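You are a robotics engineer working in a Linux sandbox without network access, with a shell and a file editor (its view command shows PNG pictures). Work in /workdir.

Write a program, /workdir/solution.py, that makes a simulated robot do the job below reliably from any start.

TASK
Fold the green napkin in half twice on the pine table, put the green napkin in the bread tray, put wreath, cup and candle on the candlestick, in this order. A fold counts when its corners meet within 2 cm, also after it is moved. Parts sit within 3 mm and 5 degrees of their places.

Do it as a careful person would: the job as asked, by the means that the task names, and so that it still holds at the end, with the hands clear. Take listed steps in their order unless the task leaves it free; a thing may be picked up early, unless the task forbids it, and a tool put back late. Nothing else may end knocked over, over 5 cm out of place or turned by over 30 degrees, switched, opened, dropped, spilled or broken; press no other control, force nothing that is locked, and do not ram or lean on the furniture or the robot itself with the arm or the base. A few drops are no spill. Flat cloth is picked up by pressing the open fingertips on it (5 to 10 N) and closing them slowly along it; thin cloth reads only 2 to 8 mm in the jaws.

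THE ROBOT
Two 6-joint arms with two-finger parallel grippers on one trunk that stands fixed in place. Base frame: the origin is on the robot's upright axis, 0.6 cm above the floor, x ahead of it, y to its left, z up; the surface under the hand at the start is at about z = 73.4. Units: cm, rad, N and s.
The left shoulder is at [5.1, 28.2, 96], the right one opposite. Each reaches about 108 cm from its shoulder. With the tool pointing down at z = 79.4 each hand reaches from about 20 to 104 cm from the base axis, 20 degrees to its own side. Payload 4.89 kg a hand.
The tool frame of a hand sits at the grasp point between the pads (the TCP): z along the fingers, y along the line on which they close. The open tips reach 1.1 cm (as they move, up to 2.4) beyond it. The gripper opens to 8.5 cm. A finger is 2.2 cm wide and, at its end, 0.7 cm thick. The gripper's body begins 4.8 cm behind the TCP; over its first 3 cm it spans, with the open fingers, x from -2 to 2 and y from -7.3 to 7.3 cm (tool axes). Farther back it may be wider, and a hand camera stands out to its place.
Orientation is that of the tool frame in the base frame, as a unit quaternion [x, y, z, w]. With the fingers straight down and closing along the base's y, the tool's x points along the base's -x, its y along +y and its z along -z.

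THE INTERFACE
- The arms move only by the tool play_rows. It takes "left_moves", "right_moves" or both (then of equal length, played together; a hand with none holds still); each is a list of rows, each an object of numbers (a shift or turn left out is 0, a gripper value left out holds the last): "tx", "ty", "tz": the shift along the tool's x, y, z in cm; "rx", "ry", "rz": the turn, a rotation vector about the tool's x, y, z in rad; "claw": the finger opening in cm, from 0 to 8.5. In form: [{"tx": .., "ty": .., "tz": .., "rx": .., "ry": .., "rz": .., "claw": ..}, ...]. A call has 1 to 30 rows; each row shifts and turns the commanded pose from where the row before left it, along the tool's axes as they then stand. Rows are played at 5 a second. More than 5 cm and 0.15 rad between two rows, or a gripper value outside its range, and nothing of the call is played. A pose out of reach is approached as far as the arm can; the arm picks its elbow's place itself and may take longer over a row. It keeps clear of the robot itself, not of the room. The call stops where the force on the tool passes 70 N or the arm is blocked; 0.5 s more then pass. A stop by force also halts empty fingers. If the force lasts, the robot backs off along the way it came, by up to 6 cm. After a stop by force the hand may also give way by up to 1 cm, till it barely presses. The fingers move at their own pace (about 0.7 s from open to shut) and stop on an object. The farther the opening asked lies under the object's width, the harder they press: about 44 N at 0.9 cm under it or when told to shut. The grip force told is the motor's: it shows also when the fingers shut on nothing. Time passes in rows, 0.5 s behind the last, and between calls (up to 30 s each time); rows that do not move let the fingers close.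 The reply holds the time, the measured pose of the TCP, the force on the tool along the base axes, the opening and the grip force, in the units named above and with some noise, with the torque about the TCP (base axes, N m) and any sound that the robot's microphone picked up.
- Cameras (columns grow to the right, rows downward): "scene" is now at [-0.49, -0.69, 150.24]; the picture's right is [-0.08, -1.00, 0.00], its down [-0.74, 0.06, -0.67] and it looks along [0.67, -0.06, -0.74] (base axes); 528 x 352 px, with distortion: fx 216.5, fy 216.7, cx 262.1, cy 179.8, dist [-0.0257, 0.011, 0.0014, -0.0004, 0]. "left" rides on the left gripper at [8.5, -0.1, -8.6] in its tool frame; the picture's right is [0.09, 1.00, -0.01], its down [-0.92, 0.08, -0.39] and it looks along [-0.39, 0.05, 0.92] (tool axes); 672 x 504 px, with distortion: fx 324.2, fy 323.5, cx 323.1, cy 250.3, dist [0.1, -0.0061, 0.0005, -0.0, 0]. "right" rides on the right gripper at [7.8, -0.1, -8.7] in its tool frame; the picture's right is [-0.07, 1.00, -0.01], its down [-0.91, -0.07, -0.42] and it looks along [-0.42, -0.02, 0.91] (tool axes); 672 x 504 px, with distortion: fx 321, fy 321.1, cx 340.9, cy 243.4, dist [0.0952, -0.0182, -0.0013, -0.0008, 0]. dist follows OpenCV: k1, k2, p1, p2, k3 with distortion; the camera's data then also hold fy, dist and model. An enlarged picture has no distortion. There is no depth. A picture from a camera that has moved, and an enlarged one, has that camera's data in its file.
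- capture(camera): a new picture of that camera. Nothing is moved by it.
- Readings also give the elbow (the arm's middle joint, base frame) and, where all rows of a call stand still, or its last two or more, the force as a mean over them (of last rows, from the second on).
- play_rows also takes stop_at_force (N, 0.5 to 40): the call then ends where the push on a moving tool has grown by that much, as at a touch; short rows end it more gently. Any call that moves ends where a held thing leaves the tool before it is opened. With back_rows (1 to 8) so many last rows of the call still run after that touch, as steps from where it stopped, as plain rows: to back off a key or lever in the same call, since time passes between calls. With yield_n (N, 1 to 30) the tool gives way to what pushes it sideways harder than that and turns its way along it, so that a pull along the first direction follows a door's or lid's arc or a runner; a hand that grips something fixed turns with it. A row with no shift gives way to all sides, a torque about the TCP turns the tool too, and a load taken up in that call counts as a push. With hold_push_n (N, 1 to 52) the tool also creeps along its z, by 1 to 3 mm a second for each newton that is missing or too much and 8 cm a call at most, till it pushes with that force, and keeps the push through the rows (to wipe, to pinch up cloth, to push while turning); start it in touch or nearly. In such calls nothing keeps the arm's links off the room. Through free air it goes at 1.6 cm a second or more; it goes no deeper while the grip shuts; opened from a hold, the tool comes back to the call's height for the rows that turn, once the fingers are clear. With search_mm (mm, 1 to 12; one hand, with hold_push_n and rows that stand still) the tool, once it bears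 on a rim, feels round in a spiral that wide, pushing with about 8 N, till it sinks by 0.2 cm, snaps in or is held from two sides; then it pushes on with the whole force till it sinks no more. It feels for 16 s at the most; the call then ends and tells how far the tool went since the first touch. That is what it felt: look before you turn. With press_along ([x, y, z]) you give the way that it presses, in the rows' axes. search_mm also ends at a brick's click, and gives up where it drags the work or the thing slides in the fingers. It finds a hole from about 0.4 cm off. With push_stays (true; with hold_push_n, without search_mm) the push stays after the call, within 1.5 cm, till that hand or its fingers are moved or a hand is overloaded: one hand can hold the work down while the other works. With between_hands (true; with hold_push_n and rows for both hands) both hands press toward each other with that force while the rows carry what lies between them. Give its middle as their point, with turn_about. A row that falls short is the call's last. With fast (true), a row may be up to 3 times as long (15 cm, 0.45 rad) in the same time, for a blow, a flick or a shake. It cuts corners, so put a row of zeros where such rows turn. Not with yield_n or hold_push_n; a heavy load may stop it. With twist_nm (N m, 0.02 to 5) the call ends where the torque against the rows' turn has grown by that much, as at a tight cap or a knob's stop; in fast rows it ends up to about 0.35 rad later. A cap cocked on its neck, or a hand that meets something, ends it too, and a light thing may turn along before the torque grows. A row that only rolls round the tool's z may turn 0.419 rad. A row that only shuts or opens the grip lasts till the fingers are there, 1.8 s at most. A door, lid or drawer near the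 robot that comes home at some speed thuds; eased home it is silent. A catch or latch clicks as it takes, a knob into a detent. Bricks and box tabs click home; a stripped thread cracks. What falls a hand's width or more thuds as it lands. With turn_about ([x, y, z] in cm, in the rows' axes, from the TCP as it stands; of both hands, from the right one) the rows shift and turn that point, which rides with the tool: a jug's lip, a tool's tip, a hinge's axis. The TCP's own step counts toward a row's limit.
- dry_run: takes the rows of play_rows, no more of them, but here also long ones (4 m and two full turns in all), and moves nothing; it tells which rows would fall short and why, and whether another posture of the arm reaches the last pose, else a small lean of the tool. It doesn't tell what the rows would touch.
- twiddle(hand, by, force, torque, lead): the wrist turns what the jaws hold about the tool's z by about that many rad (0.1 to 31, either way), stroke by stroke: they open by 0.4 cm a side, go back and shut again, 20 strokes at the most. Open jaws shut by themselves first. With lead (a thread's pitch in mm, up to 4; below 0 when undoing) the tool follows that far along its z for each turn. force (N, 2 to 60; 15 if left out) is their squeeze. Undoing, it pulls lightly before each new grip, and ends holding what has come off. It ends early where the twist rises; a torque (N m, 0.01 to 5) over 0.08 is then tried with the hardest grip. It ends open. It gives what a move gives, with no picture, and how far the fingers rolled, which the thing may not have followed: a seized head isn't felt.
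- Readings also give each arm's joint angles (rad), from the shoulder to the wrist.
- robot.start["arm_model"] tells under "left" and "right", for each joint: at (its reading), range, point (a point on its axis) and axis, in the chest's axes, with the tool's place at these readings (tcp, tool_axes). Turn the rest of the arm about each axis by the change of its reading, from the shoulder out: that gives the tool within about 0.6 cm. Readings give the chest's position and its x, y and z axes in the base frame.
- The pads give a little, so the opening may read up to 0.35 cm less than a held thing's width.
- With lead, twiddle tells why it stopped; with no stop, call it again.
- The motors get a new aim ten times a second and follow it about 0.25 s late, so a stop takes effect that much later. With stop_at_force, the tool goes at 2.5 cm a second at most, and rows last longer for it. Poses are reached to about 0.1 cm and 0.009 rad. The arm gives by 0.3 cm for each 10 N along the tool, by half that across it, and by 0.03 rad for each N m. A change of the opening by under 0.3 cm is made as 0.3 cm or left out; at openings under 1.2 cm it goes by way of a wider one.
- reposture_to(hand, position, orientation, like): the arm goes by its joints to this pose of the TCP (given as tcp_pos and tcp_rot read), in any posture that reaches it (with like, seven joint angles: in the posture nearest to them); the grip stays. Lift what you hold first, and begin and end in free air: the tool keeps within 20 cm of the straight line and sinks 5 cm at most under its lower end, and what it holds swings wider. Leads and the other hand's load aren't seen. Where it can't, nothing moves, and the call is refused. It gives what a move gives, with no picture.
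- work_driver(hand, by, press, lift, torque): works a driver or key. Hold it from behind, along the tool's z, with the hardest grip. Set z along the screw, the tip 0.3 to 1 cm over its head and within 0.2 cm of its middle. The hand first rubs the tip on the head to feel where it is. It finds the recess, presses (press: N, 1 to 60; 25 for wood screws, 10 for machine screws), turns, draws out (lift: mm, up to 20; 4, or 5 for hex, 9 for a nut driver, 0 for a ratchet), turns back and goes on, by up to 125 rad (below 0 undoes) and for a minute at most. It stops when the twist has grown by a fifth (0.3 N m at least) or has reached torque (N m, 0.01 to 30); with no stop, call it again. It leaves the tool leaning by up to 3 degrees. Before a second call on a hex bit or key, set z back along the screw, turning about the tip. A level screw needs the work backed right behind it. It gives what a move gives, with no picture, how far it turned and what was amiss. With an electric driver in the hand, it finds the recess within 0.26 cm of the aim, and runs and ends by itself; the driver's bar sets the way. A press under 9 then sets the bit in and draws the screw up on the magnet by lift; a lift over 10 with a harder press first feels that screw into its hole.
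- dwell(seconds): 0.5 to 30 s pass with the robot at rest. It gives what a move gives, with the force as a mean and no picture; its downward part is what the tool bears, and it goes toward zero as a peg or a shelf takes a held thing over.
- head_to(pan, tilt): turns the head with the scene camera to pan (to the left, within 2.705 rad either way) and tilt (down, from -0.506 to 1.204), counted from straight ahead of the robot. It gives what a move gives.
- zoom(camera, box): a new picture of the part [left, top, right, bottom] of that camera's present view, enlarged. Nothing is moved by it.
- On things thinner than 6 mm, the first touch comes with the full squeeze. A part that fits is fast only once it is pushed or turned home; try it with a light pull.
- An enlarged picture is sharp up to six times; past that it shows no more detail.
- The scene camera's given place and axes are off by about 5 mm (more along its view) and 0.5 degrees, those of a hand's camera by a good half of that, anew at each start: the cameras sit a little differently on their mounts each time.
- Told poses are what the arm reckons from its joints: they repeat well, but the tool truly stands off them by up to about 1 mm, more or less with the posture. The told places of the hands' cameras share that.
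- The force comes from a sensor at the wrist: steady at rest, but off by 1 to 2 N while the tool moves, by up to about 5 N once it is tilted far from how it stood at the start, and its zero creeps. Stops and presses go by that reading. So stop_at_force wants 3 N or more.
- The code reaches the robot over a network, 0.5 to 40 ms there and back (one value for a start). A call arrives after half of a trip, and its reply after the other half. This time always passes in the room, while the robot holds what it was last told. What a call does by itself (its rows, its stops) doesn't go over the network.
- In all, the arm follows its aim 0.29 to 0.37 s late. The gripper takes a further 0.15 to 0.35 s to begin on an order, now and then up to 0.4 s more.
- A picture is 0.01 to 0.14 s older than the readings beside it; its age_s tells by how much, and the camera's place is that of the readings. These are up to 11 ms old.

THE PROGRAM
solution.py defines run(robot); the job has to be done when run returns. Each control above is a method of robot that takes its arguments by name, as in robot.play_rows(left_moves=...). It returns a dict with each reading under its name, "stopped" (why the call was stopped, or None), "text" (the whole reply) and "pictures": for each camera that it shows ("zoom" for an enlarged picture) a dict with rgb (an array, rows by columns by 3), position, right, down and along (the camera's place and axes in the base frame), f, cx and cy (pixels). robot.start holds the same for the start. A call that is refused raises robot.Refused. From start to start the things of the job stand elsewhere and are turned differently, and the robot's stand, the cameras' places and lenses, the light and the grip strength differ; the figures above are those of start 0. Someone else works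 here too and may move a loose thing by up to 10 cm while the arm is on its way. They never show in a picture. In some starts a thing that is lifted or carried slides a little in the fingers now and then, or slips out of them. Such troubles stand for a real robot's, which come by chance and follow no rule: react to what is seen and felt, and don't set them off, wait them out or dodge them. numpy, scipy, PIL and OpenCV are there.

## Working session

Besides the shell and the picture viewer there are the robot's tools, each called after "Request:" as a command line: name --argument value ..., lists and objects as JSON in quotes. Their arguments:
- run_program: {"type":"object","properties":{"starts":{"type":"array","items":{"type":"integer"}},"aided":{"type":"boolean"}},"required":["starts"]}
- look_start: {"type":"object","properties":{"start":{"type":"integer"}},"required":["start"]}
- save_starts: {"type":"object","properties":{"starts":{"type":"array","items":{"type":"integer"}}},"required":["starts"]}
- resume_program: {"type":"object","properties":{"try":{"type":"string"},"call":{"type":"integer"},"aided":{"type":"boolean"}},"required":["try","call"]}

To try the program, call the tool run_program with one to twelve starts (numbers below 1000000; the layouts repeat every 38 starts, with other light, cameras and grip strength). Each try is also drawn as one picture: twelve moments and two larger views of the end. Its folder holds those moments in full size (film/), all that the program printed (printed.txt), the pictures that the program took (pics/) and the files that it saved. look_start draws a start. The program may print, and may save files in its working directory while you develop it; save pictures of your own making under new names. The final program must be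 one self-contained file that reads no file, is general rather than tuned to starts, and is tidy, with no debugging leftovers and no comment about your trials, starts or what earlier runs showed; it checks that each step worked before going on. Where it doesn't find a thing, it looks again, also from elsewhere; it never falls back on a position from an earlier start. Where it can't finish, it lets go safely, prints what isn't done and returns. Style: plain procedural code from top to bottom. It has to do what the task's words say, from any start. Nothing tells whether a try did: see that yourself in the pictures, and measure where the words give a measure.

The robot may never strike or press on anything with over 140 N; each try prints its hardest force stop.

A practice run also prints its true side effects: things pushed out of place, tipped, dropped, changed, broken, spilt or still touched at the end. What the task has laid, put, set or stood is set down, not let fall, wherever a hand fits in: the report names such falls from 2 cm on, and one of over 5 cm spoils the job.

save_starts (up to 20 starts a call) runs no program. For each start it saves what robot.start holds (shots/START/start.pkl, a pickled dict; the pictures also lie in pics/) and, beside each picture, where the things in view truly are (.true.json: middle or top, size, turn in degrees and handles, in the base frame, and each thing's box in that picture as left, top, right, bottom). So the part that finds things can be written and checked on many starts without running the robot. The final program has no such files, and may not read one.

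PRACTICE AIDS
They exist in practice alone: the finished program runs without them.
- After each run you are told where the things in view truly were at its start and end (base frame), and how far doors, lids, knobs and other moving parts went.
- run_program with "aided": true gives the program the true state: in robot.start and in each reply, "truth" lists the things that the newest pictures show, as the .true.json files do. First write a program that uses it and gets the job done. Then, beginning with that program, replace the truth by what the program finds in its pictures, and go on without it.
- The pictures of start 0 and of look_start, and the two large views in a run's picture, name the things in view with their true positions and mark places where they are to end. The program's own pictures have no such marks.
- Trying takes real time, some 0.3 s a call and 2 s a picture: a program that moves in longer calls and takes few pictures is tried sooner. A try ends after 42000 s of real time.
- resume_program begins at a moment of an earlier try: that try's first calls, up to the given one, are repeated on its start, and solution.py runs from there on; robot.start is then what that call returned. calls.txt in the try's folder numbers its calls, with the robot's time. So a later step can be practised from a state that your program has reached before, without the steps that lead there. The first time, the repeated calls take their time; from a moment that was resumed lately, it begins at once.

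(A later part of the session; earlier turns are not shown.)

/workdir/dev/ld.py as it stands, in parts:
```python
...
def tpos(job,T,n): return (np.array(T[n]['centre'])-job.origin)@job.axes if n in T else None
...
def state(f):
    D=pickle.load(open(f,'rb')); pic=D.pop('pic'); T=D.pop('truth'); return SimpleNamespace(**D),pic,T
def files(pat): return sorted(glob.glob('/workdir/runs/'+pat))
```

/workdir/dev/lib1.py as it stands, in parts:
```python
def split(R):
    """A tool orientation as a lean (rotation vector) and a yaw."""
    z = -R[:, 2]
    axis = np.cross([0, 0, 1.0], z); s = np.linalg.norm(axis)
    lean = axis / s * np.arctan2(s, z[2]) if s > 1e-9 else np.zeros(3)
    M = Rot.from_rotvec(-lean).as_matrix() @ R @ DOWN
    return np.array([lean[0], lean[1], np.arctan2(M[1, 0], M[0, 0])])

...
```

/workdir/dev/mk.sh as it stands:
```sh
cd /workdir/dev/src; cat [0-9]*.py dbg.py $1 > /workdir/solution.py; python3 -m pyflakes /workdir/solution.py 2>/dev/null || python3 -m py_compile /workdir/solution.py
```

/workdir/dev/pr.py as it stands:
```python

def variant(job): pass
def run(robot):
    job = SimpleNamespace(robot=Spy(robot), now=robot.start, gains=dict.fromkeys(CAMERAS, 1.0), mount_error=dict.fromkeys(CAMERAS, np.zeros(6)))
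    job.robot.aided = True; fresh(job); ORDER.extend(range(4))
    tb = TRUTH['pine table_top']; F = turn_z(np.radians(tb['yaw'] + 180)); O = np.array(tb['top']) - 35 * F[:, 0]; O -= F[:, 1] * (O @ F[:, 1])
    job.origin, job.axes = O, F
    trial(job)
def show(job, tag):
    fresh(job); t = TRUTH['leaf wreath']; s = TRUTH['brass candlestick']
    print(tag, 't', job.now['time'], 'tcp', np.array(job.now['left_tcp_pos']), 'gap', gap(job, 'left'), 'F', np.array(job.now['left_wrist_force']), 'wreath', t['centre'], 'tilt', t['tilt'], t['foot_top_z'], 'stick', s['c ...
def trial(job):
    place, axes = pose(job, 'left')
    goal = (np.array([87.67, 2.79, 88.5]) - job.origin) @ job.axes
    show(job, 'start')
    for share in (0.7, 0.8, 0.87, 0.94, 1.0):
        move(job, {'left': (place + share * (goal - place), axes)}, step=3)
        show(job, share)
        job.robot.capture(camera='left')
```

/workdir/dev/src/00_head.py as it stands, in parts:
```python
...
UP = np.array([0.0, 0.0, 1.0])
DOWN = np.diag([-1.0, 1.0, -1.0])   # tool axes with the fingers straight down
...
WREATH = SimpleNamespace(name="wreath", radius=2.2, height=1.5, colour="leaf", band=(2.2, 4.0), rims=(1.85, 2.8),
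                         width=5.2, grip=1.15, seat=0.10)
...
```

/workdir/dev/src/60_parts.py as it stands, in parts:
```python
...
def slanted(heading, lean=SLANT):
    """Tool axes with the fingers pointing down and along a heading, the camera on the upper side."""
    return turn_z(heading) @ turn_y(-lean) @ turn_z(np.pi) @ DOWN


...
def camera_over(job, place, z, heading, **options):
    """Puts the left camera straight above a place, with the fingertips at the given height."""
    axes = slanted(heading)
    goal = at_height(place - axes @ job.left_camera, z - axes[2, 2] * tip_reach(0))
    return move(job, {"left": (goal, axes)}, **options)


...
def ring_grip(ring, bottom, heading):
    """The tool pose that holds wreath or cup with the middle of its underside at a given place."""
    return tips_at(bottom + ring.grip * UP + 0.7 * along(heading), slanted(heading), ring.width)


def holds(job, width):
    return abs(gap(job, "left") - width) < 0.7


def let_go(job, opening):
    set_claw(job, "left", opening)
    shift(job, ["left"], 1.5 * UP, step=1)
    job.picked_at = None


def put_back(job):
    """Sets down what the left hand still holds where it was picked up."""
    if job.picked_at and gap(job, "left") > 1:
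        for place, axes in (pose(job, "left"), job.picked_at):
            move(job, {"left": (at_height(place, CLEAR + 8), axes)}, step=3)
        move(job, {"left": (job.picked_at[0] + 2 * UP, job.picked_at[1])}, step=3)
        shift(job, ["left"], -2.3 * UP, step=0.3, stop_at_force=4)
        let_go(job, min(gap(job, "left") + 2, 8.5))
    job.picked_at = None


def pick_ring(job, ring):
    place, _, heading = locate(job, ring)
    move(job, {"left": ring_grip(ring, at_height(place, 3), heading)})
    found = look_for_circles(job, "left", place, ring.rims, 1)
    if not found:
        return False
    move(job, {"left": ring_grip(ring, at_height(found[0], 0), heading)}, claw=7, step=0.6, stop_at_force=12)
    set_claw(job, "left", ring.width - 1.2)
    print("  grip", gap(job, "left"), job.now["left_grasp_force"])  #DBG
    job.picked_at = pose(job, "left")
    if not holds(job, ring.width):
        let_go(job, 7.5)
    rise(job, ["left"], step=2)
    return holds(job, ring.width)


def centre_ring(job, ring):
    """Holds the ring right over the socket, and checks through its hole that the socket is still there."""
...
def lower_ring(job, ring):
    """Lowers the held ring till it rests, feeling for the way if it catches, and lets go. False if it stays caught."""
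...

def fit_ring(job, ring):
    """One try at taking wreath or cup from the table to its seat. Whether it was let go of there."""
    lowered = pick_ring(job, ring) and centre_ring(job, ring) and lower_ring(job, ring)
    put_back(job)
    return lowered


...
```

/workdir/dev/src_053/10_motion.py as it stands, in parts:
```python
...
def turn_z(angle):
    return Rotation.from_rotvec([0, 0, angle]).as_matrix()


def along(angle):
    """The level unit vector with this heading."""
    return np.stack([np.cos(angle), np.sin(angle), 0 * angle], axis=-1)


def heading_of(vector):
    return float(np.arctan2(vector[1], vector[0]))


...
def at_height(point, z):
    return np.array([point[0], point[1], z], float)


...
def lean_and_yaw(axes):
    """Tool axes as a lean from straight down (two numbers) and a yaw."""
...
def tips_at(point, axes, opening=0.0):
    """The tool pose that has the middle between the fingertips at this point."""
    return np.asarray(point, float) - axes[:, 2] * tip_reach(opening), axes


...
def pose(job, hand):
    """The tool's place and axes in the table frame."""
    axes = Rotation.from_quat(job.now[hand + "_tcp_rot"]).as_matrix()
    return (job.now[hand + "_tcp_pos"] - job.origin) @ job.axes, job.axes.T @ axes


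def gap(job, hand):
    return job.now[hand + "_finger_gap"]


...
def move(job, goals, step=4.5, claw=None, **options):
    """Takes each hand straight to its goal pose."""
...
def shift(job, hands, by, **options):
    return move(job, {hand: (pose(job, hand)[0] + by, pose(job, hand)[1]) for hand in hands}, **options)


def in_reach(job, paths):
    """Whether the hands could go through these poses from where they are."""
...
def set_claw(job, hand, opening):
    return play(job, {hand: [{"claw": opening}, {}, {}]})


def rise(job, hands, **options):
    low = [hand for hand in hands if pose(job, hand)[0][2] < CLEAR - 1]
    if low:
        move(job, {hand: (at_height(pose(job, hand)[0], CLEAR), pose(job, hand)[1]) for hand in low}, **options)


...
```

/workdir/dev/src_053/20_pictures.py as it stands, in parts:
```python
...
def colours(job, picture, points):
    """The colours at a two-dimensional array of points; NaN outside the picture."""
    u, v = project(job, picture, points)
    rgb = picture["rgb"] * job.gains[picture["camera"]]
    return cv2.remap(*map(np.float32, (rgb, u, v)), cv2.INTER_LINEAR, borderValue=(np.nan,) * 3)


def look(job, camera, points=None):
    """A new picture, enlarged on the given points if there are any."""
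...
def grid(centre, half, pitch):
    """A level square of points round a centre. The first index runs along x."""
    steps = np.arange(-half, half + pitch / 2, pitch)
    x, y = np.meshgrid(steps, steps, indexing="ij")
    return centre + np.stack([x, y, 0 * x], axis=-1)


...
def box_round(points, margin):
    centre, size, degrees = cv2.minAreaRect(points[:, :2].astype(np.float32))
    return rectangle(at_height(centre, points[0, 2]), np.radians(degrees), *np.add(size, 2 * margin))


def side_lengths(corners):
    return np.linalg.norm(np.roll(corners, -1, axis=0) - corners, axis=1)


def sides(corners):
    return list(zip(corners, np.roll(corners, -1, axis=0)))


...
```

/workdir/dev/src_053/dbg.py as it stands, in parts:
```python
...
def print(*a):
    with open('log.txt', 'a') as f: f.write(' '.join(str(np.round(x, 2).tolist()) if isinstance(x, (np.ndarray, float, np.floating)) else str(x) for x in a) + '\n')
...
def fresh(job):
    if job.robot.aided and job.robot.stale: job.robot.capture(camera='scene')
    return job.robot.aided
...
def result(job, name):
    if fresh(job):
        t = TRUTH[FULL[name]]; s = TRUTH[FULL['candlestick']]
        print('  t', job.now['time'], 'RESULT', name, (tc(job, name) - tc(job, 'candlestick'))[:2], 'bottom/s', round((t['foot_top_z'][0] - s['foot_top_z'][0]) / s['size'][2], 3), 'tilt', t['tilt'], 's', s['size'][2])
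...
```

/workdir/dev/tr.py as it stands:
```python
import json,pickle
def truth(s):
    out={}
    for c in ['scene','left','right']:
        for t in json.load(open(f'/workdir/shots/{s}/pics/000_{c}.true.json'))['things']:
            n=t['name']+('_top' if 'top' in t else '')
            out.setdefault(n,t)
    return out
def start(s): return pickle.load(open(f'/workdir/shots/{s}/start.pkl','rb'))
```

View /workdir/dev/v.png

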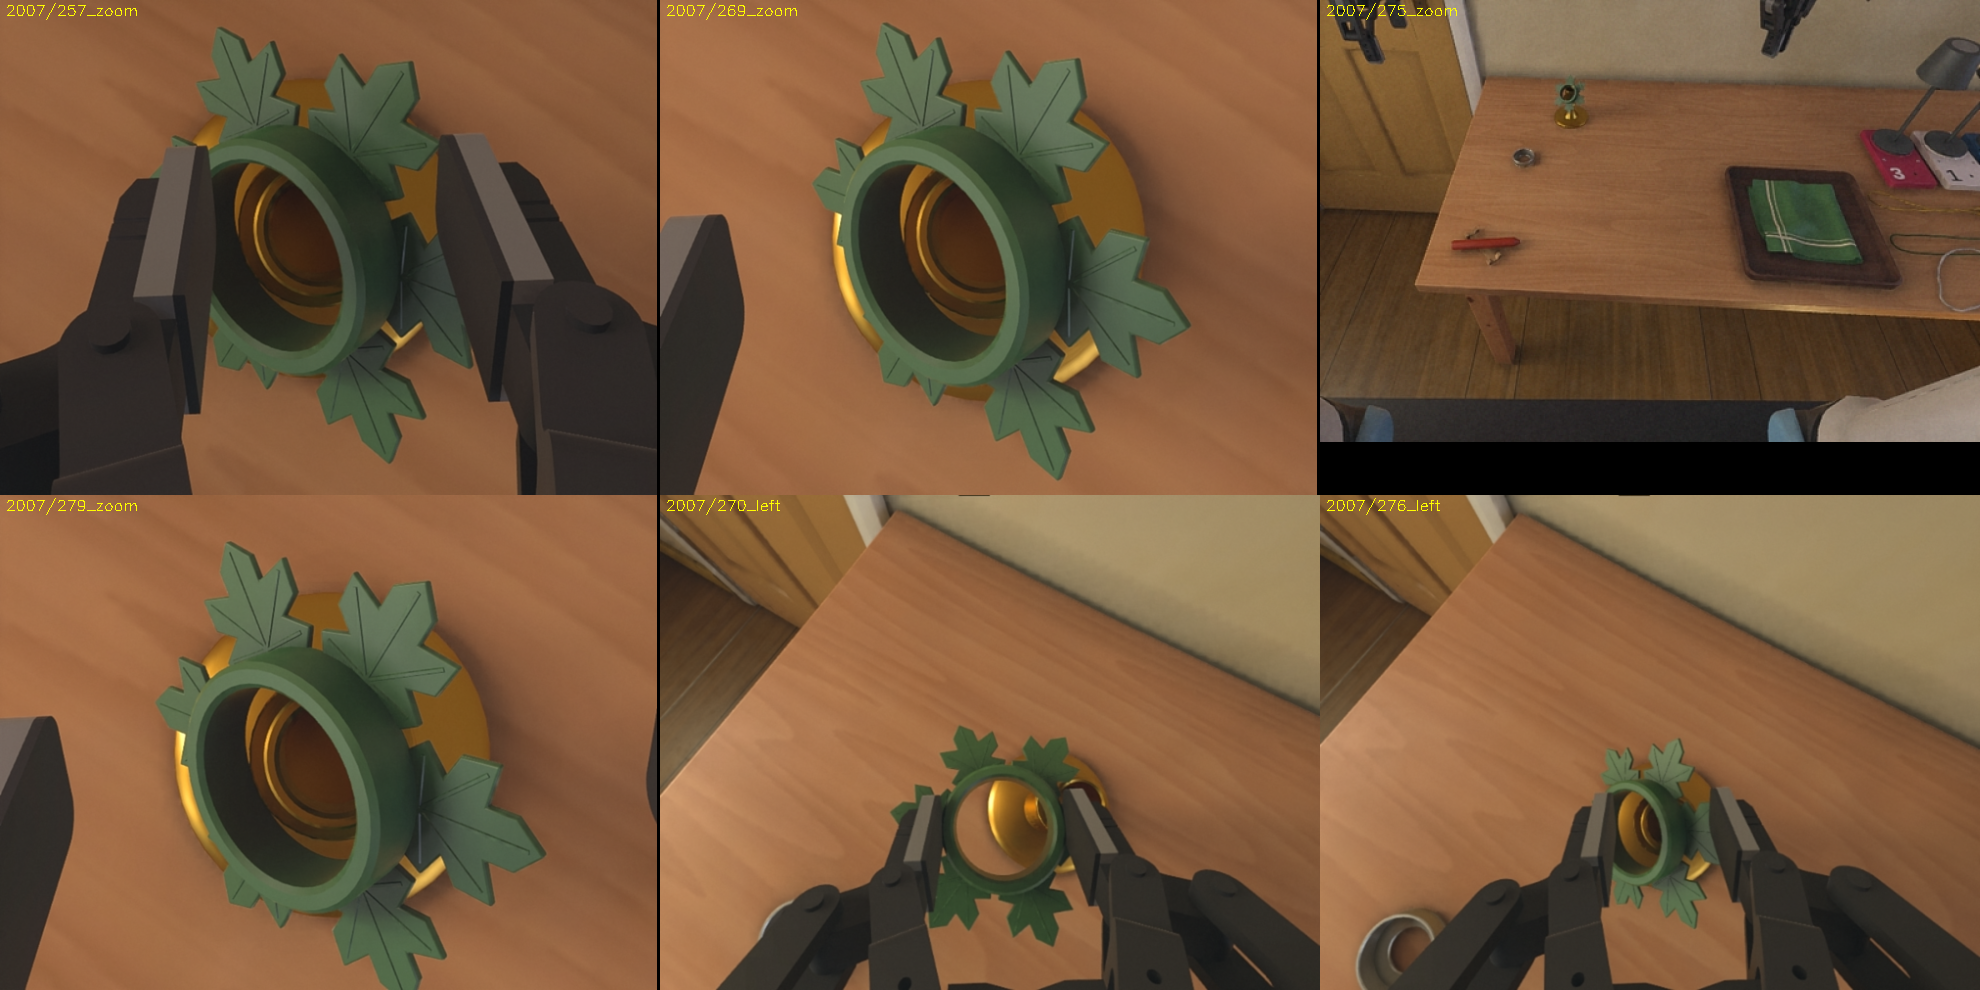

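```bash
cd /workdir; cmp solution.py dev/final_062.py && echo restored; cat dev/mkres.py dev/p4.py; for d in $(ls -d runs/05* runs/060*); do n=$(ls $d/*centre_ring*.pkl 2>/dev/null | wc -l); [ $n -gt 0 ] && echo -n "$d:$n "; done
```

```text
restored
"""mkres.py 'run/pattern' body.py : debug build that resumes with the job state of that look"""
import sys,glob,pickle,base64,subprocess
f=sorted(glob.glob('/workdir/runs/'+sys.argv[1]+'.pkl'))[0]
D=pickle.load(open(f,'rb')); [D.pop(k) for k in ('pic','truth')]; t=D.pop('now')['time']
body=open(sys.argv[2]).read()
open('pr.py','w').write(f'''
import base64
def variant(job): pass
def run(robot):
    job = SimpleNamespace(**pickle.loads(base64.b64decode({base64.b64encode(pickle.dumps(D))!r})))
    job.robot = Spy(robot); job.now = robot.start; ORDER.extend(range(4))
    trial(job)
{body}
{sys.argv[3] if len(sys.argv)>3 else ''}
''')
subprocess.run('sh mk.sh ../pr.py',shell=True)
L=[l.strip() for l in open(f.rsplit('/',1)[0]+'/calls.txt') if l[0].isdigit()]
print(t,[l for l in L if abs(float(l.split()[1])-t)<0.5])

def variant(job):
    c = TRUTH['green napkin']['centre'][:2] if job.robot.aided else [0, 0]
    LAY=[[70.9, -5.0], [61.0, -8.6], [56.6, -6.2], [63.4, -2.4], [62.1, -0.1], [53.4, 5.3], [60.6, -7.3], [69.4, 1.2], [60.2, -3.7], [59.6, 4.9], [63.7, 0.3], [57.2, -4.5], [64.5, 8.7], [77.2, 5.5], [64.3, 5.0], [65.1, -1.2], [69.9, -9.0], [62.5, -3.6], [64.2, -1.8], [71.9, -10.3], [58.7, 8.0], [53.4, 6.7], [69.6, -4.9], [69.9, -6.3], [59.3, 2.8], [60.9, 0.0], [72.8, 15.9], [61.3, -5.6], [66.6, 4.6], [73.0, -4.9], [50.6, 8.1], [62.3, -12.4], [58.7, -5.6], [58.6, -10.3], [71.6, 2.3], [68.0, -6.0], [69.2, 2.9], [63.1, -9.3]]
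    n = int(np.argmin(np.linalg.norm(np.array(LAY) - c, axis=1)))
    print('variant', n, V1, V2)
runs/056_start1907:6 runs/056_start1927:6 runs/056_start1935:5 runs/056_start1952:5 runs/056_start77:5 
```

```bash
cd /workdir; for d in runs/056_start*; do echo $d; ls $d/*.pkl | xargs -n1 basename | grep -E "locate|pick_ring|centre_ring|wreath_off" | tr '\n' ' '; echo; done; cd dev; cat > /tmp/q.py <<'E'
from ld import *
for f in files('056_start*/*pick_ring*.pkl'):
    job,pic,T=state(f); t=job.now['time']
    L=[l.split() for l in open(f.rsplit('/',1)[0]+'/calls.txt') if l[0].isdigit()]
    nxt=[l for l in L if float(l[1])>t+0.4][:4]
    print(f[14:], round(t,1), 'socket',job.socket,'h',job.stick_heading,'wreath',tpos(job,T,'leaf wreath'),'cup',tpos(job,T,'drip cup'),[l[0]+':'+l[1] for l in nxt])
E
PYTHONPATH=. python3 /tmp/q.py
```

```text
runs/056_start1907
082_locate_left.pkl 083_wreath_offset_left.pkl 084_locate_left.pkl 085_locate_scene.pkl 086_locate_left.pkl 087_pick_ring_left.pkl 088_centre_ring_left.pkl 089_centre_ring_left.pkl 090_centre_ring_left.pkl 091_locate_left.pkl 092_locate_left.pkl 093_wreath_offset_left.pkl 094_locate_left.pkl 095_locate_left.pkl 096_pick_ring_left.pkl 097_centre_ring_left.pkl 098_centre_ring_left.pkl 099_centre_ring_left.pkl 
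runs/056_start1927
080_locate_left.pkl 081_wreath_offset_left.pkl 082_locate_left.pkl 083_locate_left.pkl 084_pick_ring_left.pkl 085_centre_ring_left.pkl 086_centre_ring_left.pkl 087_centre_ring_left.pkl 088_locate_left.pkl 089_locate_left.pkl 090_wreath_offset_left.pkl 091_locate_left.pkl 092_locate_left.pkl 093_wreath_offset_left.pkl 094_locate_left.pkl 095_locate_left.pkl 096_pick_ring_left.pkl 097_centre_ring_left.pkl 098_centre_ring_left.pkl 099_centre_ring_left.pkl 101_locate_left.pkl 102_locate_left.pkl 
runs/056_start1935
080_locate_left.pkl 081_wreath_offset_left.pkl 082_locate_left.pkl 083_locate_left.pkl 084_pick_ring_left.pkl 085_centre_ring_left.pkl 086_centre_ring_left.pkl 087_locate_left.pkl 088_locate_left.pkl 089_wreath_offset_left.pkl 090_locate_left.pkl 091_locate_left.pkl 092_pick_ring_left.pkl 093_centre_ring_left.pkl 094_centre_ring_left.pkl 095_centre_ring_left.pkl 
runs/056_start1952
087_locate_left.pkl 088_wreath_offset_left.pkl 089_locate_left.pkl 090_locate_left.pkl 091_pick_ring_left.pkl 092_centre_ring_left.pkl 093_centre_ring_left.pkl 094_centre_ring_left.pkl 095_locate_left.pkl 096_locate_left.pkl 097_wreath_offset_left.pkl 098_locate_left.pkl 099_locate_left.pkl 100_wreath_offset_left.pkl 101_locate_left.pkl 102_locate_left.pkl 103_pick_ring_left.pkl 104_centre_ring_left.pkl 105_centre_ring_left.pkl 
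runs/056_start51
081_locate_left.pkl 082_locate_left.pkl 083_locate_scene.pkl 084_locate_left.pkl 085_wreath_offset_left.pkl 086_locate_left.pkl 087_locate_scene.pkl 088_locate_left.pkl 089_locate_left.pkl 090_locate_left.pkl 091_locate_right.pkl 
runs/056_start77
075_locate_left.pkl 076_wreath_offset_left.pkl 077_locate_left.pkl 078_locate_left.pkl 079_pick_ring_left.pkl 080_centre_ring_left.pkl 081_centre_ring_left.pkl 082_locate_left.pkl 083_locate_left.pkl 084_wreath_offset_left.pkl 085_locate_left.pkl 086_locate_left.pkl 087_pick_ring_left.pkl 089_locate_left.pkl 090_locate_left.pkl 092_locate_left.pkl 093_locate_left.pkl 094_pick_ring_left.pkl 095_centre_ring_left.pkl 096_centre_ring_left.pkl 097_centre_ring_left.pkl Traceback (most recent call last):
  File "/tmp/q.py", line 1, in <module>
    from ld import *
  File "/workdir/dev/ld.py", line 3, in <module>
    exec(src)
    ~~~~^^^^^
  File "<string>", line 8, in <module>
ModuleNotFoundError: No module named 'cv2'
```

```bash
cd /workdir/dev; echo "PYTHONPATH=$PYTHONPATH"; cp /tmp/q.py t36.py; python3 t36.py
```

```text
056_start1907/087_pick_ring_left.pkl 306.1 socket [39.89 37.18  9.51] h 0.6 wreath [22.2  40.13  0.68] cup [18.47 30.92  0.68] ['279:308.8', '280:310.7', '281:312.8', '282:314.9']
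056_start1907/096_pick_ring_left.pkl 344.0 socket [39.89 37.18  9.51] h 0.6 wreath [39.87 37.32  1.68] cup [18.47 30.92  0.68] ['314:346.6', '315:348.3', '316:350.3', '317:352.6']
056_start1927/084_pick_ring_left.pkl 209.2 socket [41.26 32.27  9.84] h 0.6 wreath [19.54 34.99  0.8 ] cup [25.61 24.85  0.8 ] ['225:212.1', '226:213.8', '227:215.8', '228:218.2']
056_start1927/096_pick_ring_left.pkl 267.1 socket [41.26 32.27  9.84] h 0.6 wreath [41.34 32.2   1.8 ] cup [25.61 24.85  0.8 ] ['277:269.9', '278:271.8', '279:273.9', '280:275.8']
056_start1935/084_pick_ring_left.pkl 292.6 socket [46.46 35.41  9.28] h 0.6 wreath [20.44 37.15  0.8 ] cup [31.4  29.35  0.8 ] ['261:295.4', '262:297.2', '263:299.3', '264:301.7']
056_start1935/092_pick_ring_left.pkl 327.9 socket [46.46 35.41  9.28] h 0.6 wreath [46.6  35.42  1.7 ] cup [31.4  29.35  0.8 ] ['292:330.6', '293:332.2', '294:334.3', '295:336.3']
056_start1952/091_pick_ring_left.pkl 314.8 socket [48.49 34.44  9.28] h 0.6 wreath [18.88 37.17  0.77] cup [33.69 31.53  0.77] ['277:317.5', '278:319.3', '279:321.3', '280:323.9']
056_start1952/103_pick_ring_left.pkl 369.1 socket [48.49 34.44  9.28] h 0.6 wreath [48.54 34.4   1.67] cup [33.69 31.53  0.77] ['328:371.8', '329:373.4', '330:375.4', '331:377.2']
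056_start77/079_pick_ring_left.pkl 202.1 socket [52.28 23.2   9.39] h 0.6 wreath [21.05 26.6   0.81] cup [25.38 17.42  0.81] ['223:204.9', '224:206.8', '225:208.8', '226:211.7']
056_start77/087_pick_ring_left.pkl 238.6 socket [52.28 23.2   9.39] h 0.6 wreath [52.29 23.14  1.71] cup [25.38 17.42  0.81] ['254:241.4', '255:243.2', '256:244.6', '257:246.3']
056_start77/094_pick_ring_left.pkl 272.7 socket [52.28 23.2   9.39] h 0.6 wreath [52.29 23.14  1.71] cup [25.09 17.73  0.81] ['286:275.4', '287:277.2', '288:279.3', '289:281.9']
```

```bash
cd /workdir/dev; cp -r src src_062; cat > b4.py <<'E'
def show(job, tag, name):
    fresh(job); t = TRUTH[FULL[name]]; s = TRUTH['brass candlestick']
    print(tag, 't', job.now['time'], name, tc(job, name) - at_height(tc(job, 'candlestick'), s['size'][2]), 'tilt', t['tilt'], 'stick', tc(job, 'candlestick'), s['tilt'])
def trial(job):
    ring = V['ring']; home = job.picked_at
    for d, h in V['drops']:
        move(job, {'left': ring_grip(ring, job.socket + 1.7 * UP - d * along(h), job.stick_heading)}, step=3)
        set_claw(job, 'left', 6.5); set_claw(job, 'left', 4)
        show(job, f'DROP {d} {h}', ring.name)
        put_back(job)
        try:
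            (put_wreath if ring is WREATH else put_cup)(job)
        except RuntimeError as e:
            show(job, f'FAILED {e}', ring.name); return
        show(job, 'DONE', ring.name)
        rise(job, ['left'])
        move(job, {'left': ring_grip(ring, job.socket + 2 * UP, job.stick_heading)}, claw=7.5)
        move(job, {'left': ring_grip(ring, job.socket * [1, 1, ring.seat], job.stick_heading)}, step=1)
        set_claw(job, 'left', ring.width - 1.2)
        rise(job, ['left'], step=1)
        job.picked_at = home
        if ring is WREATH: job.wreathed = False
E
python3 mkres.py '056_start77/080_centre*' b4.py "V.update(ring=WREATH, drops=[(8, 0), (6.5, 0), (5, 0), (4, 0), (3.2, 0), (2.5, 0)])"
```

```text
211.7 ['226 211.7 s play_rows', '227 211.7 s capture', '228 211.7 s zoom']
```

Request:
resume_program --try "056_start77" --call 225 --aided true

```text
start 77: the program ran to its end; ended at 589 s after 278 calls; force stops 1, the hardest at 97 N; side effects: candle wreath on the floor; picture: runs/066_start77/film.png
truly, at the start (base frame, cm): green napkin middle [61.0, -8.6, 73.7], its own corners [[42.1, 12.4, 73.7], [39.9, -27.5, 73.7], [79.9, -29.7, 73.7], [82.1, 10.2, 73.7]], 100% lying open; pine table top [70.7, -58.0, 73.7], turned -179.0 degrees; bread tray top [61.1, -45.1, 74.3], turned -93.0 degrees; brass candlestick middle [86.4, 24.8, 78.4], turned 29.0 degrees; leaf wreath middle [55.1, 27.6, 74.5], turned 87.0 degrees; drip cup middle [59.6, 18.5, 74.5], turned -94.0 degrees; red candle middle [43.2, 25.6, 75.0], turned -42.0 degrees; candle rest middle [42.6, 25.4, 74.2], turned -63.0 degrees; bread tray middle [61.1, -45.1, 74.9], turned -93.0 degrees
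truly, at the end (base frame, cm): green napkin middle [60.2, -44.6, 74.8], its own corners [[53.0, -35.4, 75.0], [53.0, -35.0, 74.9], [52.4, -34.6, 74.9], [52.8, -35.2, 75.1]], 25% lying open; pine table top [70.7, -58.0, 73.7], turned -179.0 degrees; bread tray top [61.1, -45.1, 74.3], turned -93.0 degrees; brass candlestick middle [85.7, 27.2, 78.4], turned 24.0 degrees; drip cup middle [59.6, 18.5, 74.5], turned -94.0 degrees; red candle middle [43.2, 25.6, 75.0], turned -41.0 degrees; bread tray middle [61.1, -45.1, 74.9], turned -93.0 degrees; small table lamp middle [79.7, -72.8, 90.0], turned -89.0 degrees
truly, parts that move: door lever turns from 0 (shut) to 40 (open) degrees: -0 at the start, -0 to -0 on the way, -0 at the end
```

```bash
cd /workdir; cp dev/final_062.py solution.py; cut -c1-200 $(ls -d runs/* | tail -1)/log.txt | grep -vE "seen off|leaves|above seat|socket"
```

```text
DROP 8 0 t 214.6 wreath [-8.2, 0.05, -8.09] tilt 6 stick [52.29, 23.24, 4.71] 0
  grip 4.99 39.0
  t 243.7 ENDED stopped in row 5 (left hand): the held thing left the tool; the commanded pose i [] ['fit_ring', 'pick_ring', 'rise', 'move', 'follow']
  grip 4.91 36.4
  offset [0.03, 0.15, 0.0]
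  t 290.8 RESULT wreath [0.1, 0.1] bottom/s 0.11 tilt 0 s 9.4
DONE t 290.8 wreath [0.1, 0.1, -7.69] tilt 0 stick [52.29, 23.24, 4.71] 0
DROP 6.5 0 t 307.4 wreath [-6.93, -1.68, -7.99] tilt 8 stick [52.39, 23.24, 4.71] 0
  grip 5.07 41.7
  offset [-0.06, -0.18, 0.0]
  t 375.6 RESULT wreath [-0.0, -0.2] bottom/s 0.11 tilt 0 s 9.4
DONE t 375.6 wreath [-0.0, -0.2, -7.69] tilt 0 stick [52.69, 22.93, 4.71] 0
DROP 5 0 t 391.6 wreath [1.31, 6.18, -7.99] tilt 8 stick [52.69, 22.93, 4.71] 0
  grip 4.99 38.0
  grip 4.99 39.7
  t 488.3 ENDED stopped in row 5 (left hand): the held thing left the tool; the commanded pose i [] ['fit_ring', 'pick_ring', 'rise', 'move', 'follow']
  grip 4.99 38.7
  t 550.5 ENDED stopped in row 7 (left hand): the force on the tool passed its limit at 97 N (th [] ['put_wreath', 'fit_ring', 'put_back', 'move', 'follow']
  no circles candlestick 0.3
  not seen wreath (0, 33)
  not seen wreath None
  not seen wreath (-12, 36)
  not seen wreath (12, 36)
  not seen wreath (0, 15)
  not seen wreath (0, -25)
FAILED the wreath was not found t 589.2 wreath [-5.61, -11.4, -82.59] tilt 180 stick [51.64, 25.65, 4.71] 0
```

```bash
cd /workdir; cut -c1-220 runs/066_start77/log.txt | head -90
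```

```text
DROP 8 0 t 214.6 wreath [-8.2, 0.05, -8.09] tilt 6 stick [52.29, 23.24, 4.71] 0
  t 228.8 candlestick seen off [0.06, -0.07] 4.68 0.55 0.6
  leaves 0.05
  t 235.6 wreath seen off [-0.1, -0.06] 2.06 0.8 0.6
  grip 4.99 39.0
  t 243.7 ENDED stopped in row 5 (left hand): the held thing left the tool; the commanded pose i [] ['fit_ring', 'pick_ring', 'rise', 'move', 'follow']
  t 255.1 candlestick seen off [-0.01, -0.08] 4.74 0.59 0.6
  leaves 0.04
  t 262.7 wreath seen off [-0.1, -0.06] 2.06 0.77 0.6
  grip 4.91 36.4
  t 272.6 wreath seen off [-0.03, -0.01] 0.88
  t 274.2 wreath seen off [-0.16, -0.02] 0.91
  t 276.1 wreath seen off [-0.03, 0.0] 0.87
  socket [0.01, -0.0, 0.0] 0.61
  above seat 0.18
  t 290.8 candlestick seen off [-0.01, -0.09] 4.74 0.37 0.6
  leaves 0.21
  offset [0.03, 0.15, 0.0]
  t 290.8 RESULT wreath [0.1, 0.1] bottom/s 0.11 tilt 0 s 9.4
DONE t 290.8 wreath [0.1, 0.1, -7.69] tilt 0 stick [52.29, 23.24, 4.71] 0
DROP 6.5 0 t 307.4 wreath [-6.93, -1.68, -7.99] tilt 8 stick [52.39, 23.24, 4.71] 0
  t 322.1 candlestick seen off [-0.07, -0.04] 4.74 0.52 0.6
  leaves 0.06
  t 329.5 wreath seen off [-0.18, -0.06] 2.06 0.8 0.6
  grip 5.07 41.7
  t 339.5 wreath seen off [0.09, 0.0] 0.93
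  t 341.1 wreath seen off [0.01, -0.01] 0.91
  t 342.7 wreath seen off [0.05, 0.04] 0.93
  socket [-0.02, -0.0, 0.0] 0.66
  above seat 3.66
  above seat -0.31
  t 375.6 candlestick seen off [-0.02, -0.05] 4.74 0.44 0.6
  leaves 0.2
  offset [-0.06, -0.18, 0.0]
  t 375.6 RESULT wreath [-0.0, -0.2] bottom/s 0.11 tilt 0 s 9.4
DONE t 375.6 wreath [-0.0, -0.2, -7.69] tilt 0 stick [52.69, 22.93, 4.71] 0
DROP 5 0 t 391.6 wreath [1.31, 6.18, -7.99] tilt 8 stick [52.69, 22.93, 4.71] 0
  t 406.4 candlestick seen off [-0.05, -0.06] 4.68 0.4 0.6
  leaves 0.05
  t 418.1 wreath seen off [-0.07, 0.14] 2.06 0.79 -0.6
  grip 4.99 38.0
  t 435.7 wreath seen off [0.0, -0.03] 0.84
  t 437.4 wreath seen off [-0.01, -0.02] 0.88
  t 439.1 wreath seen off [-0.0, -0.02] 0.81
  socket [-0.85, 0.57, 0.0] 0.46
  t 469.4 candlestick seen off [-0.07, -0.01] 4.68 0.37 0.6
  leaves 0.05
  t 480.5 wreath seen off [-0.02, 0.16] 2.06 0.79 -1.0
  grip 4.99 39.7
  t 488.3 ENDED stopped in row 5 (left hand): the held thing left the tool; the commanded pose i [] ['fit_ring', 'pick_ring', 'rise', 'move', 'follow']
  t 506.9 candlestick seen off [-0.03, -0.02] 4.51 0.32 0.6
  leaves 0.05
  t 517.1 wreath seen off [-0.02, 0.2] 2.06 0.8 -1.0
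  grip 4.99 38.7
  t 534.4 wreath seen off [-0.19, -0.07] 0.3
  t 536.3 wreath seen off [-0.56, 0.61] 0.31
  t 550.5 ENDED stopped in row 7 (left hand): the force on the tool passed its limit at 97 N (th [] ['put_wreath', 'fit_ring', 'put_back', 'move', 'follow']
  no circles candlestick 0.3
  t 571.3 candlestick seen off [-0.06, -0.01] 4.74 0.6 0.6
  leaves 0.02
  not seen wreath (0, 33)
  not seen wreath None
  not seen wreath (-12, 36)
  not seen wreath (12, 36)
  not seen wreath (0, 15)
  not seen wreath (0, -25)
FAILED the wreath was not found t 589.2 wreath [-5.61, -11.4, -82.59] tilt 180 stick [51.64, 25.65, 4.71] 0
```

View /workdir/runs/066_start77/film.png

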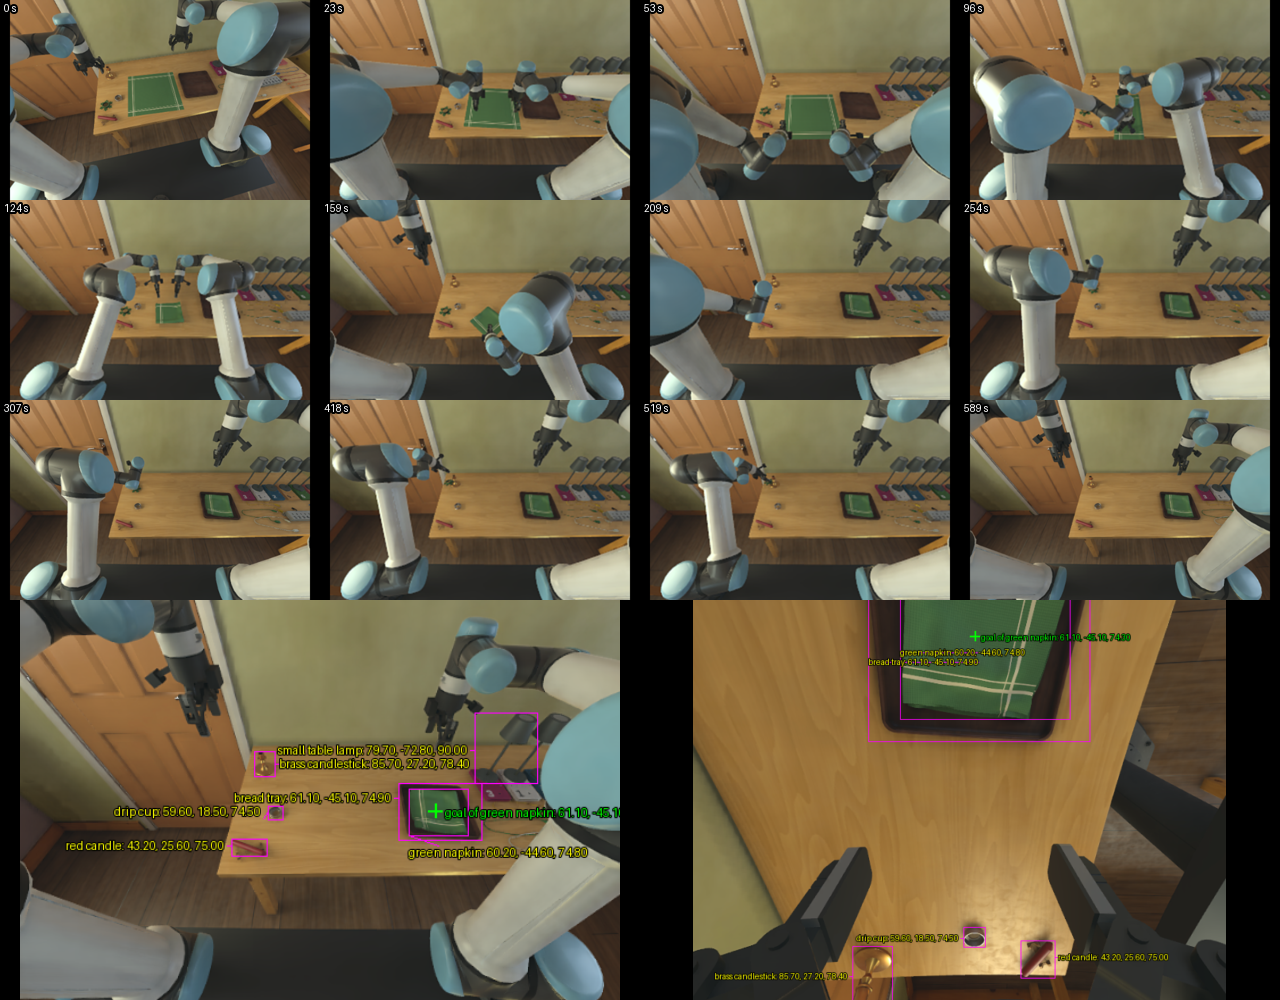

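```bash
cd /workdir/dev; python3 - <<'E'
p='src/60_parts.py'; s=open(p).read()
s=s.replace('''        move(job, {"left": (job.picked_at[0] + 2 * UP, job.picked_at[1])}, step=3)
        shift(job, ["left"], -2.3 * UP, step=0.3, stop_at_force=4)
''','''        move(job, {"left": (job.picked_at[0] - 0.5 * UP, job.picked_at[1])}, step=0.4, stop_at_force=4)
''')
s=s.replace('''    job.picked_at = pose(job, "left")
    if not holds(job, ring.width):
        let_go(job, 7.5)
    rise(job, ["left"], step=2)
    return holds(job, ring.width)
''','''    away = at_height(found[0] - job.socket, 0)
    if holds(job, ring.width) and np.linalg.norm(away) < 8:   # lifted from there it would catch under the socket
        shift(job, ["left"], 8 * along(heading_of(away)) - away + 0.3 * UP, step=0.5)
    job.picked_at = pose(job, "left")
    if not holds(job, ring.width):
        let_go(job, 7.5)
    rise(job, ["left"], step=2)
    return holds(job, ring.width)
''')
s=s.replace('''def fit_ring(job, ring):
    """One try at taking wreath or cup from the table to its seat. Whether it was let go of there."""
    lowered = pick_ring(job, ring) and centre_ring(job, ring) and lower_ring(job, ring)
''','''def find_hooked_wreath(job):
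    """The middle of a wreath that hangs aslant on the socket and the tool axes square to it, or None.

    The steeper it hangs, the narrower is the patch of brass that shows through its hole.
    """
    points = grid(job.socket - 0.65 * UP, 6, 0.05)
    rgb = cv2.blur(colours(job, look(job, "left", points), points), (5, 5))
    wreath = rgb[..., 0] < 1.15 * rgb[..., 1] + 3
    holes, count = ndimage.label(ndimage.binary_fill_holes(wreath) & ~wreath)
    for label in range(1, count + 1):
        corners = box_round(points[holes == label], 0)
        centre, lengths = corners.mean(axis=0), side_lengths(corners)
        if lengths.max() > 1.5: print("  hole", centre - job.socket, lengths[:2])  #DBG
        if 2.8 < lengths.max() < 4.6 and 0.8 < lengths.min() < 0.8 * lengths.max():
            start, end = sides(corners)[lengths.argmin()]
            heading = heading_of((end - start) * ((end - start) @ (job.socket - centre)))
            print("  hooked", heading, np.degrees(np.arccos(lengths.min() / 4.3) - 0.36))  #DBG
            return centre, slanted(heading, np.arccos(lengths.min() / 4.3) - 0.36)
    return None


def unhook_wreath(job):
    """Takes the wreath off the socket if it has slipped out of the fingers onto it."""
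    home, job.picked_at = at_height(job.picked_at[0], WREATH.height / 2), None
    rise(job, ["left"])
    camera_over(job, job.socket, 15, job.stick_heading, claw=8.5)
    found = find_hooked_wreath(job)
    if not found:
        return
    centre, axes = found
    poses = [tips_at(centre - back * axes[:, 2], axes, WREATH.width) for back in (8, 0)]
    if not in_reach(job, {"left": poses}):
        raise RuntimeError("the wreath hangs on the socket where the hand cannot take it")
    move(job, {"left": poses[0]}, claw=7.5)
    move(job, {"left": poses[1]}, step=0.5, stop_at_force=5)
    set_claw(job, "left", WREATH.width - 1.2)
    print("  unhook grip", gap(job, "left")); result(job, "wreath")  #DBG
    job.picked_at = tips_at(home, slanted(job.stick_heading, 0), WREATH.width)
    if not holds(job, WREATH.width):
        let_go(job, 7.5)
    move(job, {"left": poses[0]}, step=1)


def fit_ring(job, ring):
    """One try at taking wreath or cup from the table to its seat. Whether it was let go of there."""
    lowered = pick_ring(job, ring) and centre_ring(job, ring) and lower_ring(job, ring)
    if ring is WREATH and job.picked_at and not holds(job, ring.width):
        unhook_wreath(job)
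''')
open(p,'w').write(s)
b=open('b4.py').read()
b=b.replace("        put_back(job)\n        try:\n","        try:\n            if ring is WREATH: unhook_wreath(job)\n            put_back(job); show(job, 'BACK', ring.name)\n")
open('b4.py','w').write(b)
E
python3 mkres.py '056_start77/080_centre*' b4.py "V.update(ring=WREATH, drops=[(1.0, 0), (1.6, 0.5), (2.2, -0.7), (2.8, 0), (3.5, 0)])"
```

```text
211.7 ['226 211.7 s play_rows', '227 211.7 s capture', '228 211.7 s zoom']
```

Request:
resume_program --try "056_start77" --call 225 --aided true

```text
start 77: the program ran to its end; ended at 389 s after 176 calls; force stops 0; side effects: none; picture: runs/067_start77/film.png
truly, at the start (base frame, cm): green napkin middle [61.0, -8.6, 73.7], its own corners [[42.1, 12.4, 73.7], [39.9, -27.5, 73.7], [79.9, -29.7, 73.7], [82.1, 10.2, 73.7]], 100% lying open; pine table top [70.7, -58.0, 73.7], turned -179.0 degrees; bread tray top [61.1, -45.1, 74.3], turned -93.0 degrees; brass candlestick middle [86.4, 24.8, 78.4], turned 29.0 degrees; leaf wreath middle [55.1, 27.6, 74.5], turned 87.0 degrees; drip cup middle [59.6, 18.5, 74.5], turned -94.0 degrees; red candle middle [43.2, 25.6, 75.0], turned -42.0 degrees; candle rest middle [42.6, 25.4, 74.2], turned -63.0 degrees; bread tray middle [61.1, -45.1, 74.9], turned -93.0 degrees
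truly, at the end (base frame, cm): green napkin middle [60.2, -44.6, 74.8], its own corners [[53.0, -35.4, 75.0], [53.0, -35.0, 74.9], [52.4, -34.6, 74.9], [52.8, -35.2, 75.1]], 25% lying open; pine table top [70.7, -58.0, 73.7], turned -179.0 degrees; bread tray top [61.1, -45.1, 74.3], turned -93.0 degrees; brass candlestick middle [86.5, 24.7, 78.4], turned 29.0 degrees; leaf wreath middle [75.4, 25.6, 74.5], turned 84.0 degrees; drip cup middle [59.6, 18.5, 74.5], turned -94.0 degrees; red candle middle [43.2, 25.6, 75.0], turned -41.0 degrees; candle rest middle [42.6, 25.4, 74.2], turned -63.0 degrees; door lever middle [106.2, 54.4, 101.8], turned to -0.0 degrees (shut 0.0, open 40.0)
truly, parts that move: door lever turns from 0 (shut) to 40 (open) degrees: -0 at the start, -0 to -0 on the way, -0 at the end
```

```bash
cd /workdir; cp dev/final_062.py solution.py; cut -c1-200 $(ls -d runs/* | tail -1)/log.txt | grep -vE "seen off|leaves|above seat|  socket|offset"
```

```text
DROP 1.0 0 t 215.2 wreath [-14.54, 3.56, -8.59] tilt 180 stick [52.39, 23.14, 4.71] 0
BACK t 217.5 wreath [-14.54, 3.56, -8.59] tilt 180 stick [52.39, 23.14, 4.71] 0
  grip 3.71 2.7
  grip 4.06 1.3
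  grip 4.1 1.0
  grip 4.1 2.0
  grip 4.1 3.8
  grip 4.1 1.7
  t 362.6 ENDED stopped in row 1 (left hand): the held thing left the tool; the commanded pose i [] ['trial', 'put_wreath', 'fit_ring', 'pick_ring', 'set_claw']
  grip 3.82 0.0
  grip 4.06 2.4
FAILED the wreath does not sit in its place t 389.1 wreath [-11.08, 1.1, -8.59] tilt 180 stick [52.39, 23.14, 4.71] 0
```

```bash
cd /workdir/dev; sed -i "s|        set_claw(job, 'left', 6.5); set_claw|        shift(job, ['left'], -1.5 * UP, step=0.5); set_claw(job, 'left', 7.5); shift(job, ['left'], 4 * UP); set_claw|" b4.py; python3 mkres.py '056_start77/080_centre*' b4.py "V.update(ring=WREATH, drops=[(1.0, 0), (1.6, 0.5), (2.0, -0.7), (1.3, 1.3), (2.5, 0)])"
```

```text
211.7 ['226 211.7 s play_rows', '227 211.7 s capture', '228 211.7 s zoom']
```

Request:
resume_program --try "056_start77" --call 225 --aided true

```text
start 77: the program ran to its end; ended at 219 s after 10 calls; force stops 0; side effects: none; picture: runs/068_start77/film.png
truly, at the start (base frame, cm): green napkin middle [61.0, -8.6, 73.7], its own corners [[42.1, 12.4, 73.7], [39.9, -27.5, 73.7], [79.9, -29.7, 73.7], [82.1, 10.2, 73.7]], 100% lying open; pine table top [70.7, -58.0, 73.7], turned -179.0 degrees; bread tray top [61.1, -45.1, 74.3], turned -93.0 degrees; brass candlestick middle [86.4, 24.8, 78.4], turned 29.0 degrees; leaf wreath middle [55.1, 27.6, 74.5], turned 87.0 degrees; drip cup middle [59.6, 18.5, 74.5], turned -94.0 degrees; red candle middle [43.2, 25.6, 75.0], turned -42.0 degrees; candle rest middle [42.6, 25.4, 74.2], turned -63.0 degrees; bread tray middle [61.1, -45.1, 74.9], turned -93.0 degrees
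truly, at the end (base frame, cm): green napkin middle [60.2, -44.6, 74.8], its own corners [[53.0, -35.4, 75.0], [53.0, -35.0, 74.9], [52.4, -34.6, 74.9], [52.8, -35.2, 75.1]], 25% lying open; pine table top [70.7, -58.0, 73.7], turned -179.0 degrees; bread tray top [61.1, -45.1, 74.3], turned -93.0 degrees; brass candlestick middle [86.5, 24.7, 78.4], turned 30.0 degrees; leaf wreath middle [85.5, 24.9, 82.3], turned 84.0 degrees; drip cup middle [59.6, 18.5, 74.5], turned -94.0 degrees; red candle middle [43.2, 25.6, 75.0], turned -41.0 degrees; door lever middle [106.2, 54.4, 101.8], turned to -0.0 degrees (shut 0.0, open 40.0)
truly, parts that move: door lever turns from 0 (shut) to 40 (open) degrees: -0 at the start, -0 to -0 on the way, -0 at the end
```

```bash
cd /workdir; cp dev/final_062.py solution.py; cut -c1-200 $(ls -d runs/* | tail -1)/log.txt | grep -vE "seen off|leaves|above seat|  socket|offset"
```

```text
DROP 1.0 0 t 217.4 wreath [-1.0, 0.22, -0.79] tilt 48 stick [52.39, 23.14, 4.71] 0
  hole [-0.92, 0.12, -0.65] [1.45, 3.45]
  hooked 0.0 49.67
FAILED the wreath hangs on the socket where the hand cannot take it t 219.0 wreath [-1.0, 0.22, -0.79] tilt 48 stick [52.39, 23.14, 4.71] 0
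```

```bash
cd /workdir/dev; python3 - <<'E'
p='src/60_parts.py'; s=open(p).read()
old=s[s.index("    centre, axes = found\n    poses = [tips_at(centre - back * axes"):s.index("def fit_ring")]
new='''    for axes in (found[1], found[1] @ turn_z(np.pi)):
        above, grip = (tips_at(found[0] - back * axes[:, 2], axes, WREATH.width) for back in (8, 0))
        level = tips_at(home, turn_z(lean_and_yaw(axes)[2]) @ DOWN, WREATH.width)
        if in_reach(job, {"left": [above, grip, above, level]}):
            break
    else:
        raise RuntimeError("the wreath hangs on the socket where the hand cannot take it")
    move(job, {"left": above}, claw=7.5)
    move(job, {"left": grip}, step=0.5, stop_at_force=5)
    set_claw(job, "left", WREATH.width - 1.2)
    print("  unhook grip", gap(job, "left")); result(job, "wreath")  #DBG
    job.picked_at = level
    if not holds(job, WREATH.width):
        let_go(job, 7.5)
    move(job, {"left": above}, step=1)


'''
s=s.replace(old,new); open(p,'w').write(s)
E
python3 mkres.py '056_start77/080_centre*' b4.py "V.update(ring=WREATH, drops=[(1.0, 0), (1.6, 0.5), (2.0, -0.7), (1.3, 1.3), (2.5, 0)])"
```

```text
211.7 ['226 211.7 s play_rows', '227 211.7 s capture', '228 211.7 s zoom']
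```

Request:
resume_program --try "056_start77" --call 225 --aided true

```text
start 77: the program ran to its end; ended at 279 s after 63 calls; force stops 0; side effects: none; picture: runs/069_start77/film.png
truly, at the start (base frame, cm): green napkin middle [61.0, -8.6, 73.7], its own corners [[42.1, 12.4, 73.7], [39.9, -27.5, 73.7], [79.9, -29.7, 73.7], [82.1, 10.2, 73.7]], 100% lying open; pine table top [70.7, -58.0, 73.7], turned -179.0 degrees; bread tray top [61.1, -45.1, 74.3], turned -93.0 degrees; brass candlestick middle [86.4, 24.8, 78.4], turned 29.0 degrees; leaf wreath middle [55.1, 27.6, 74.5], turned 87.0 degrees; drip cup middle [59.6, 18.5, 74.5], turned -94.0 degrees; red candle middle [43.2, 25.6, 75.0], turned -42.0 degrees; candle rest middle [42.6, 25.4, 74.2], turned -63.0 degrees; bread tray middle [61.1, -45.1, 74.9], turned -93.0 degrees
truly, at the end (base frame, cm): green napkin middle [60.2, -44.6, 74.8], its own corners [[53.0, -35.4, 75.0], [53.0, -35.0, 74.9], [52.4, -34.6, 74.9], [52.8, -35.2, 75.1]], 25% lying open; pine table top [70.7, -58.0, 73.7], turned -179.0 degrees; bread tray top [61.1, -45.1, 74.3], turned -93.0 degrees; brass candlestick middle [86.6, 24.8, 78.4], turned 30.0 degrees; leaf wreath middle [85.7, 25.2, 82.4], turned 76.0 degrees; drip cup middle [59.6, 18.5, 74.5], turned -94.0 degrees; red candle middle [43.2, 25.6, 75.0], turned -41.0 degrees; bread tray middle [61.1, -45.1, 74.9], turned -93.0 degrees; door lever middle [106.2, 54.4, 101.8], turned to -0.0 degrees (shut 0.0, open 40.0); small table lamp middle [79.7, -72.8, 90.0], turned -89.0 degrees
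truly, parts that move: door lever turns from 0 (shut) to 40 (open) degrees: -0 at the start, -0 to -0 on the way, -0 at the end
```

```bash
cd /workdir; cp dev/final_062.py solution.py; cut -c1-200 $(ls -d runs/* | tail -1)/log.txt | grep -vE "seen off|leaves|above seat|  socket|offset"
```

```text
DROP 1.0 0 t 217.6 wreath [-0.9, 0.12, -0.69] tilt 46 stick [52.29, 23.24, 4.71] 0
  hole [-0.92, 0.15, -0.65] [1.55, 3.5]
  hooked 0.0 48.24
  unhook grip 4.1
  t 229.8 RESULT wreath [-0.79, 0.41] bottom/s 0.43 tilt 47 s 9.4
BACK t 235.7 wreath [-0.89, 0.42, -0.69] tilt 46 stick [52.49, 23.24, 4.71] 0
  no circles candlestick 0.3
  not seen candlestick (0, 33)
  not seen candlestick None
  no circles candlestick 0.3
  not seen candlestick None
  no circles candlestick 0.3
  no circles candlestick 0.3
  not seen candlestick (12, 36)
  not seen candlestick (0, 15)
  no circles candlestick 0.3
FAILED the candlestick was not found t 279.1 wreath [-0.89, 0.42, -0.69] tilt 46 stick [52.49, 23.24, 4.71] 0
```

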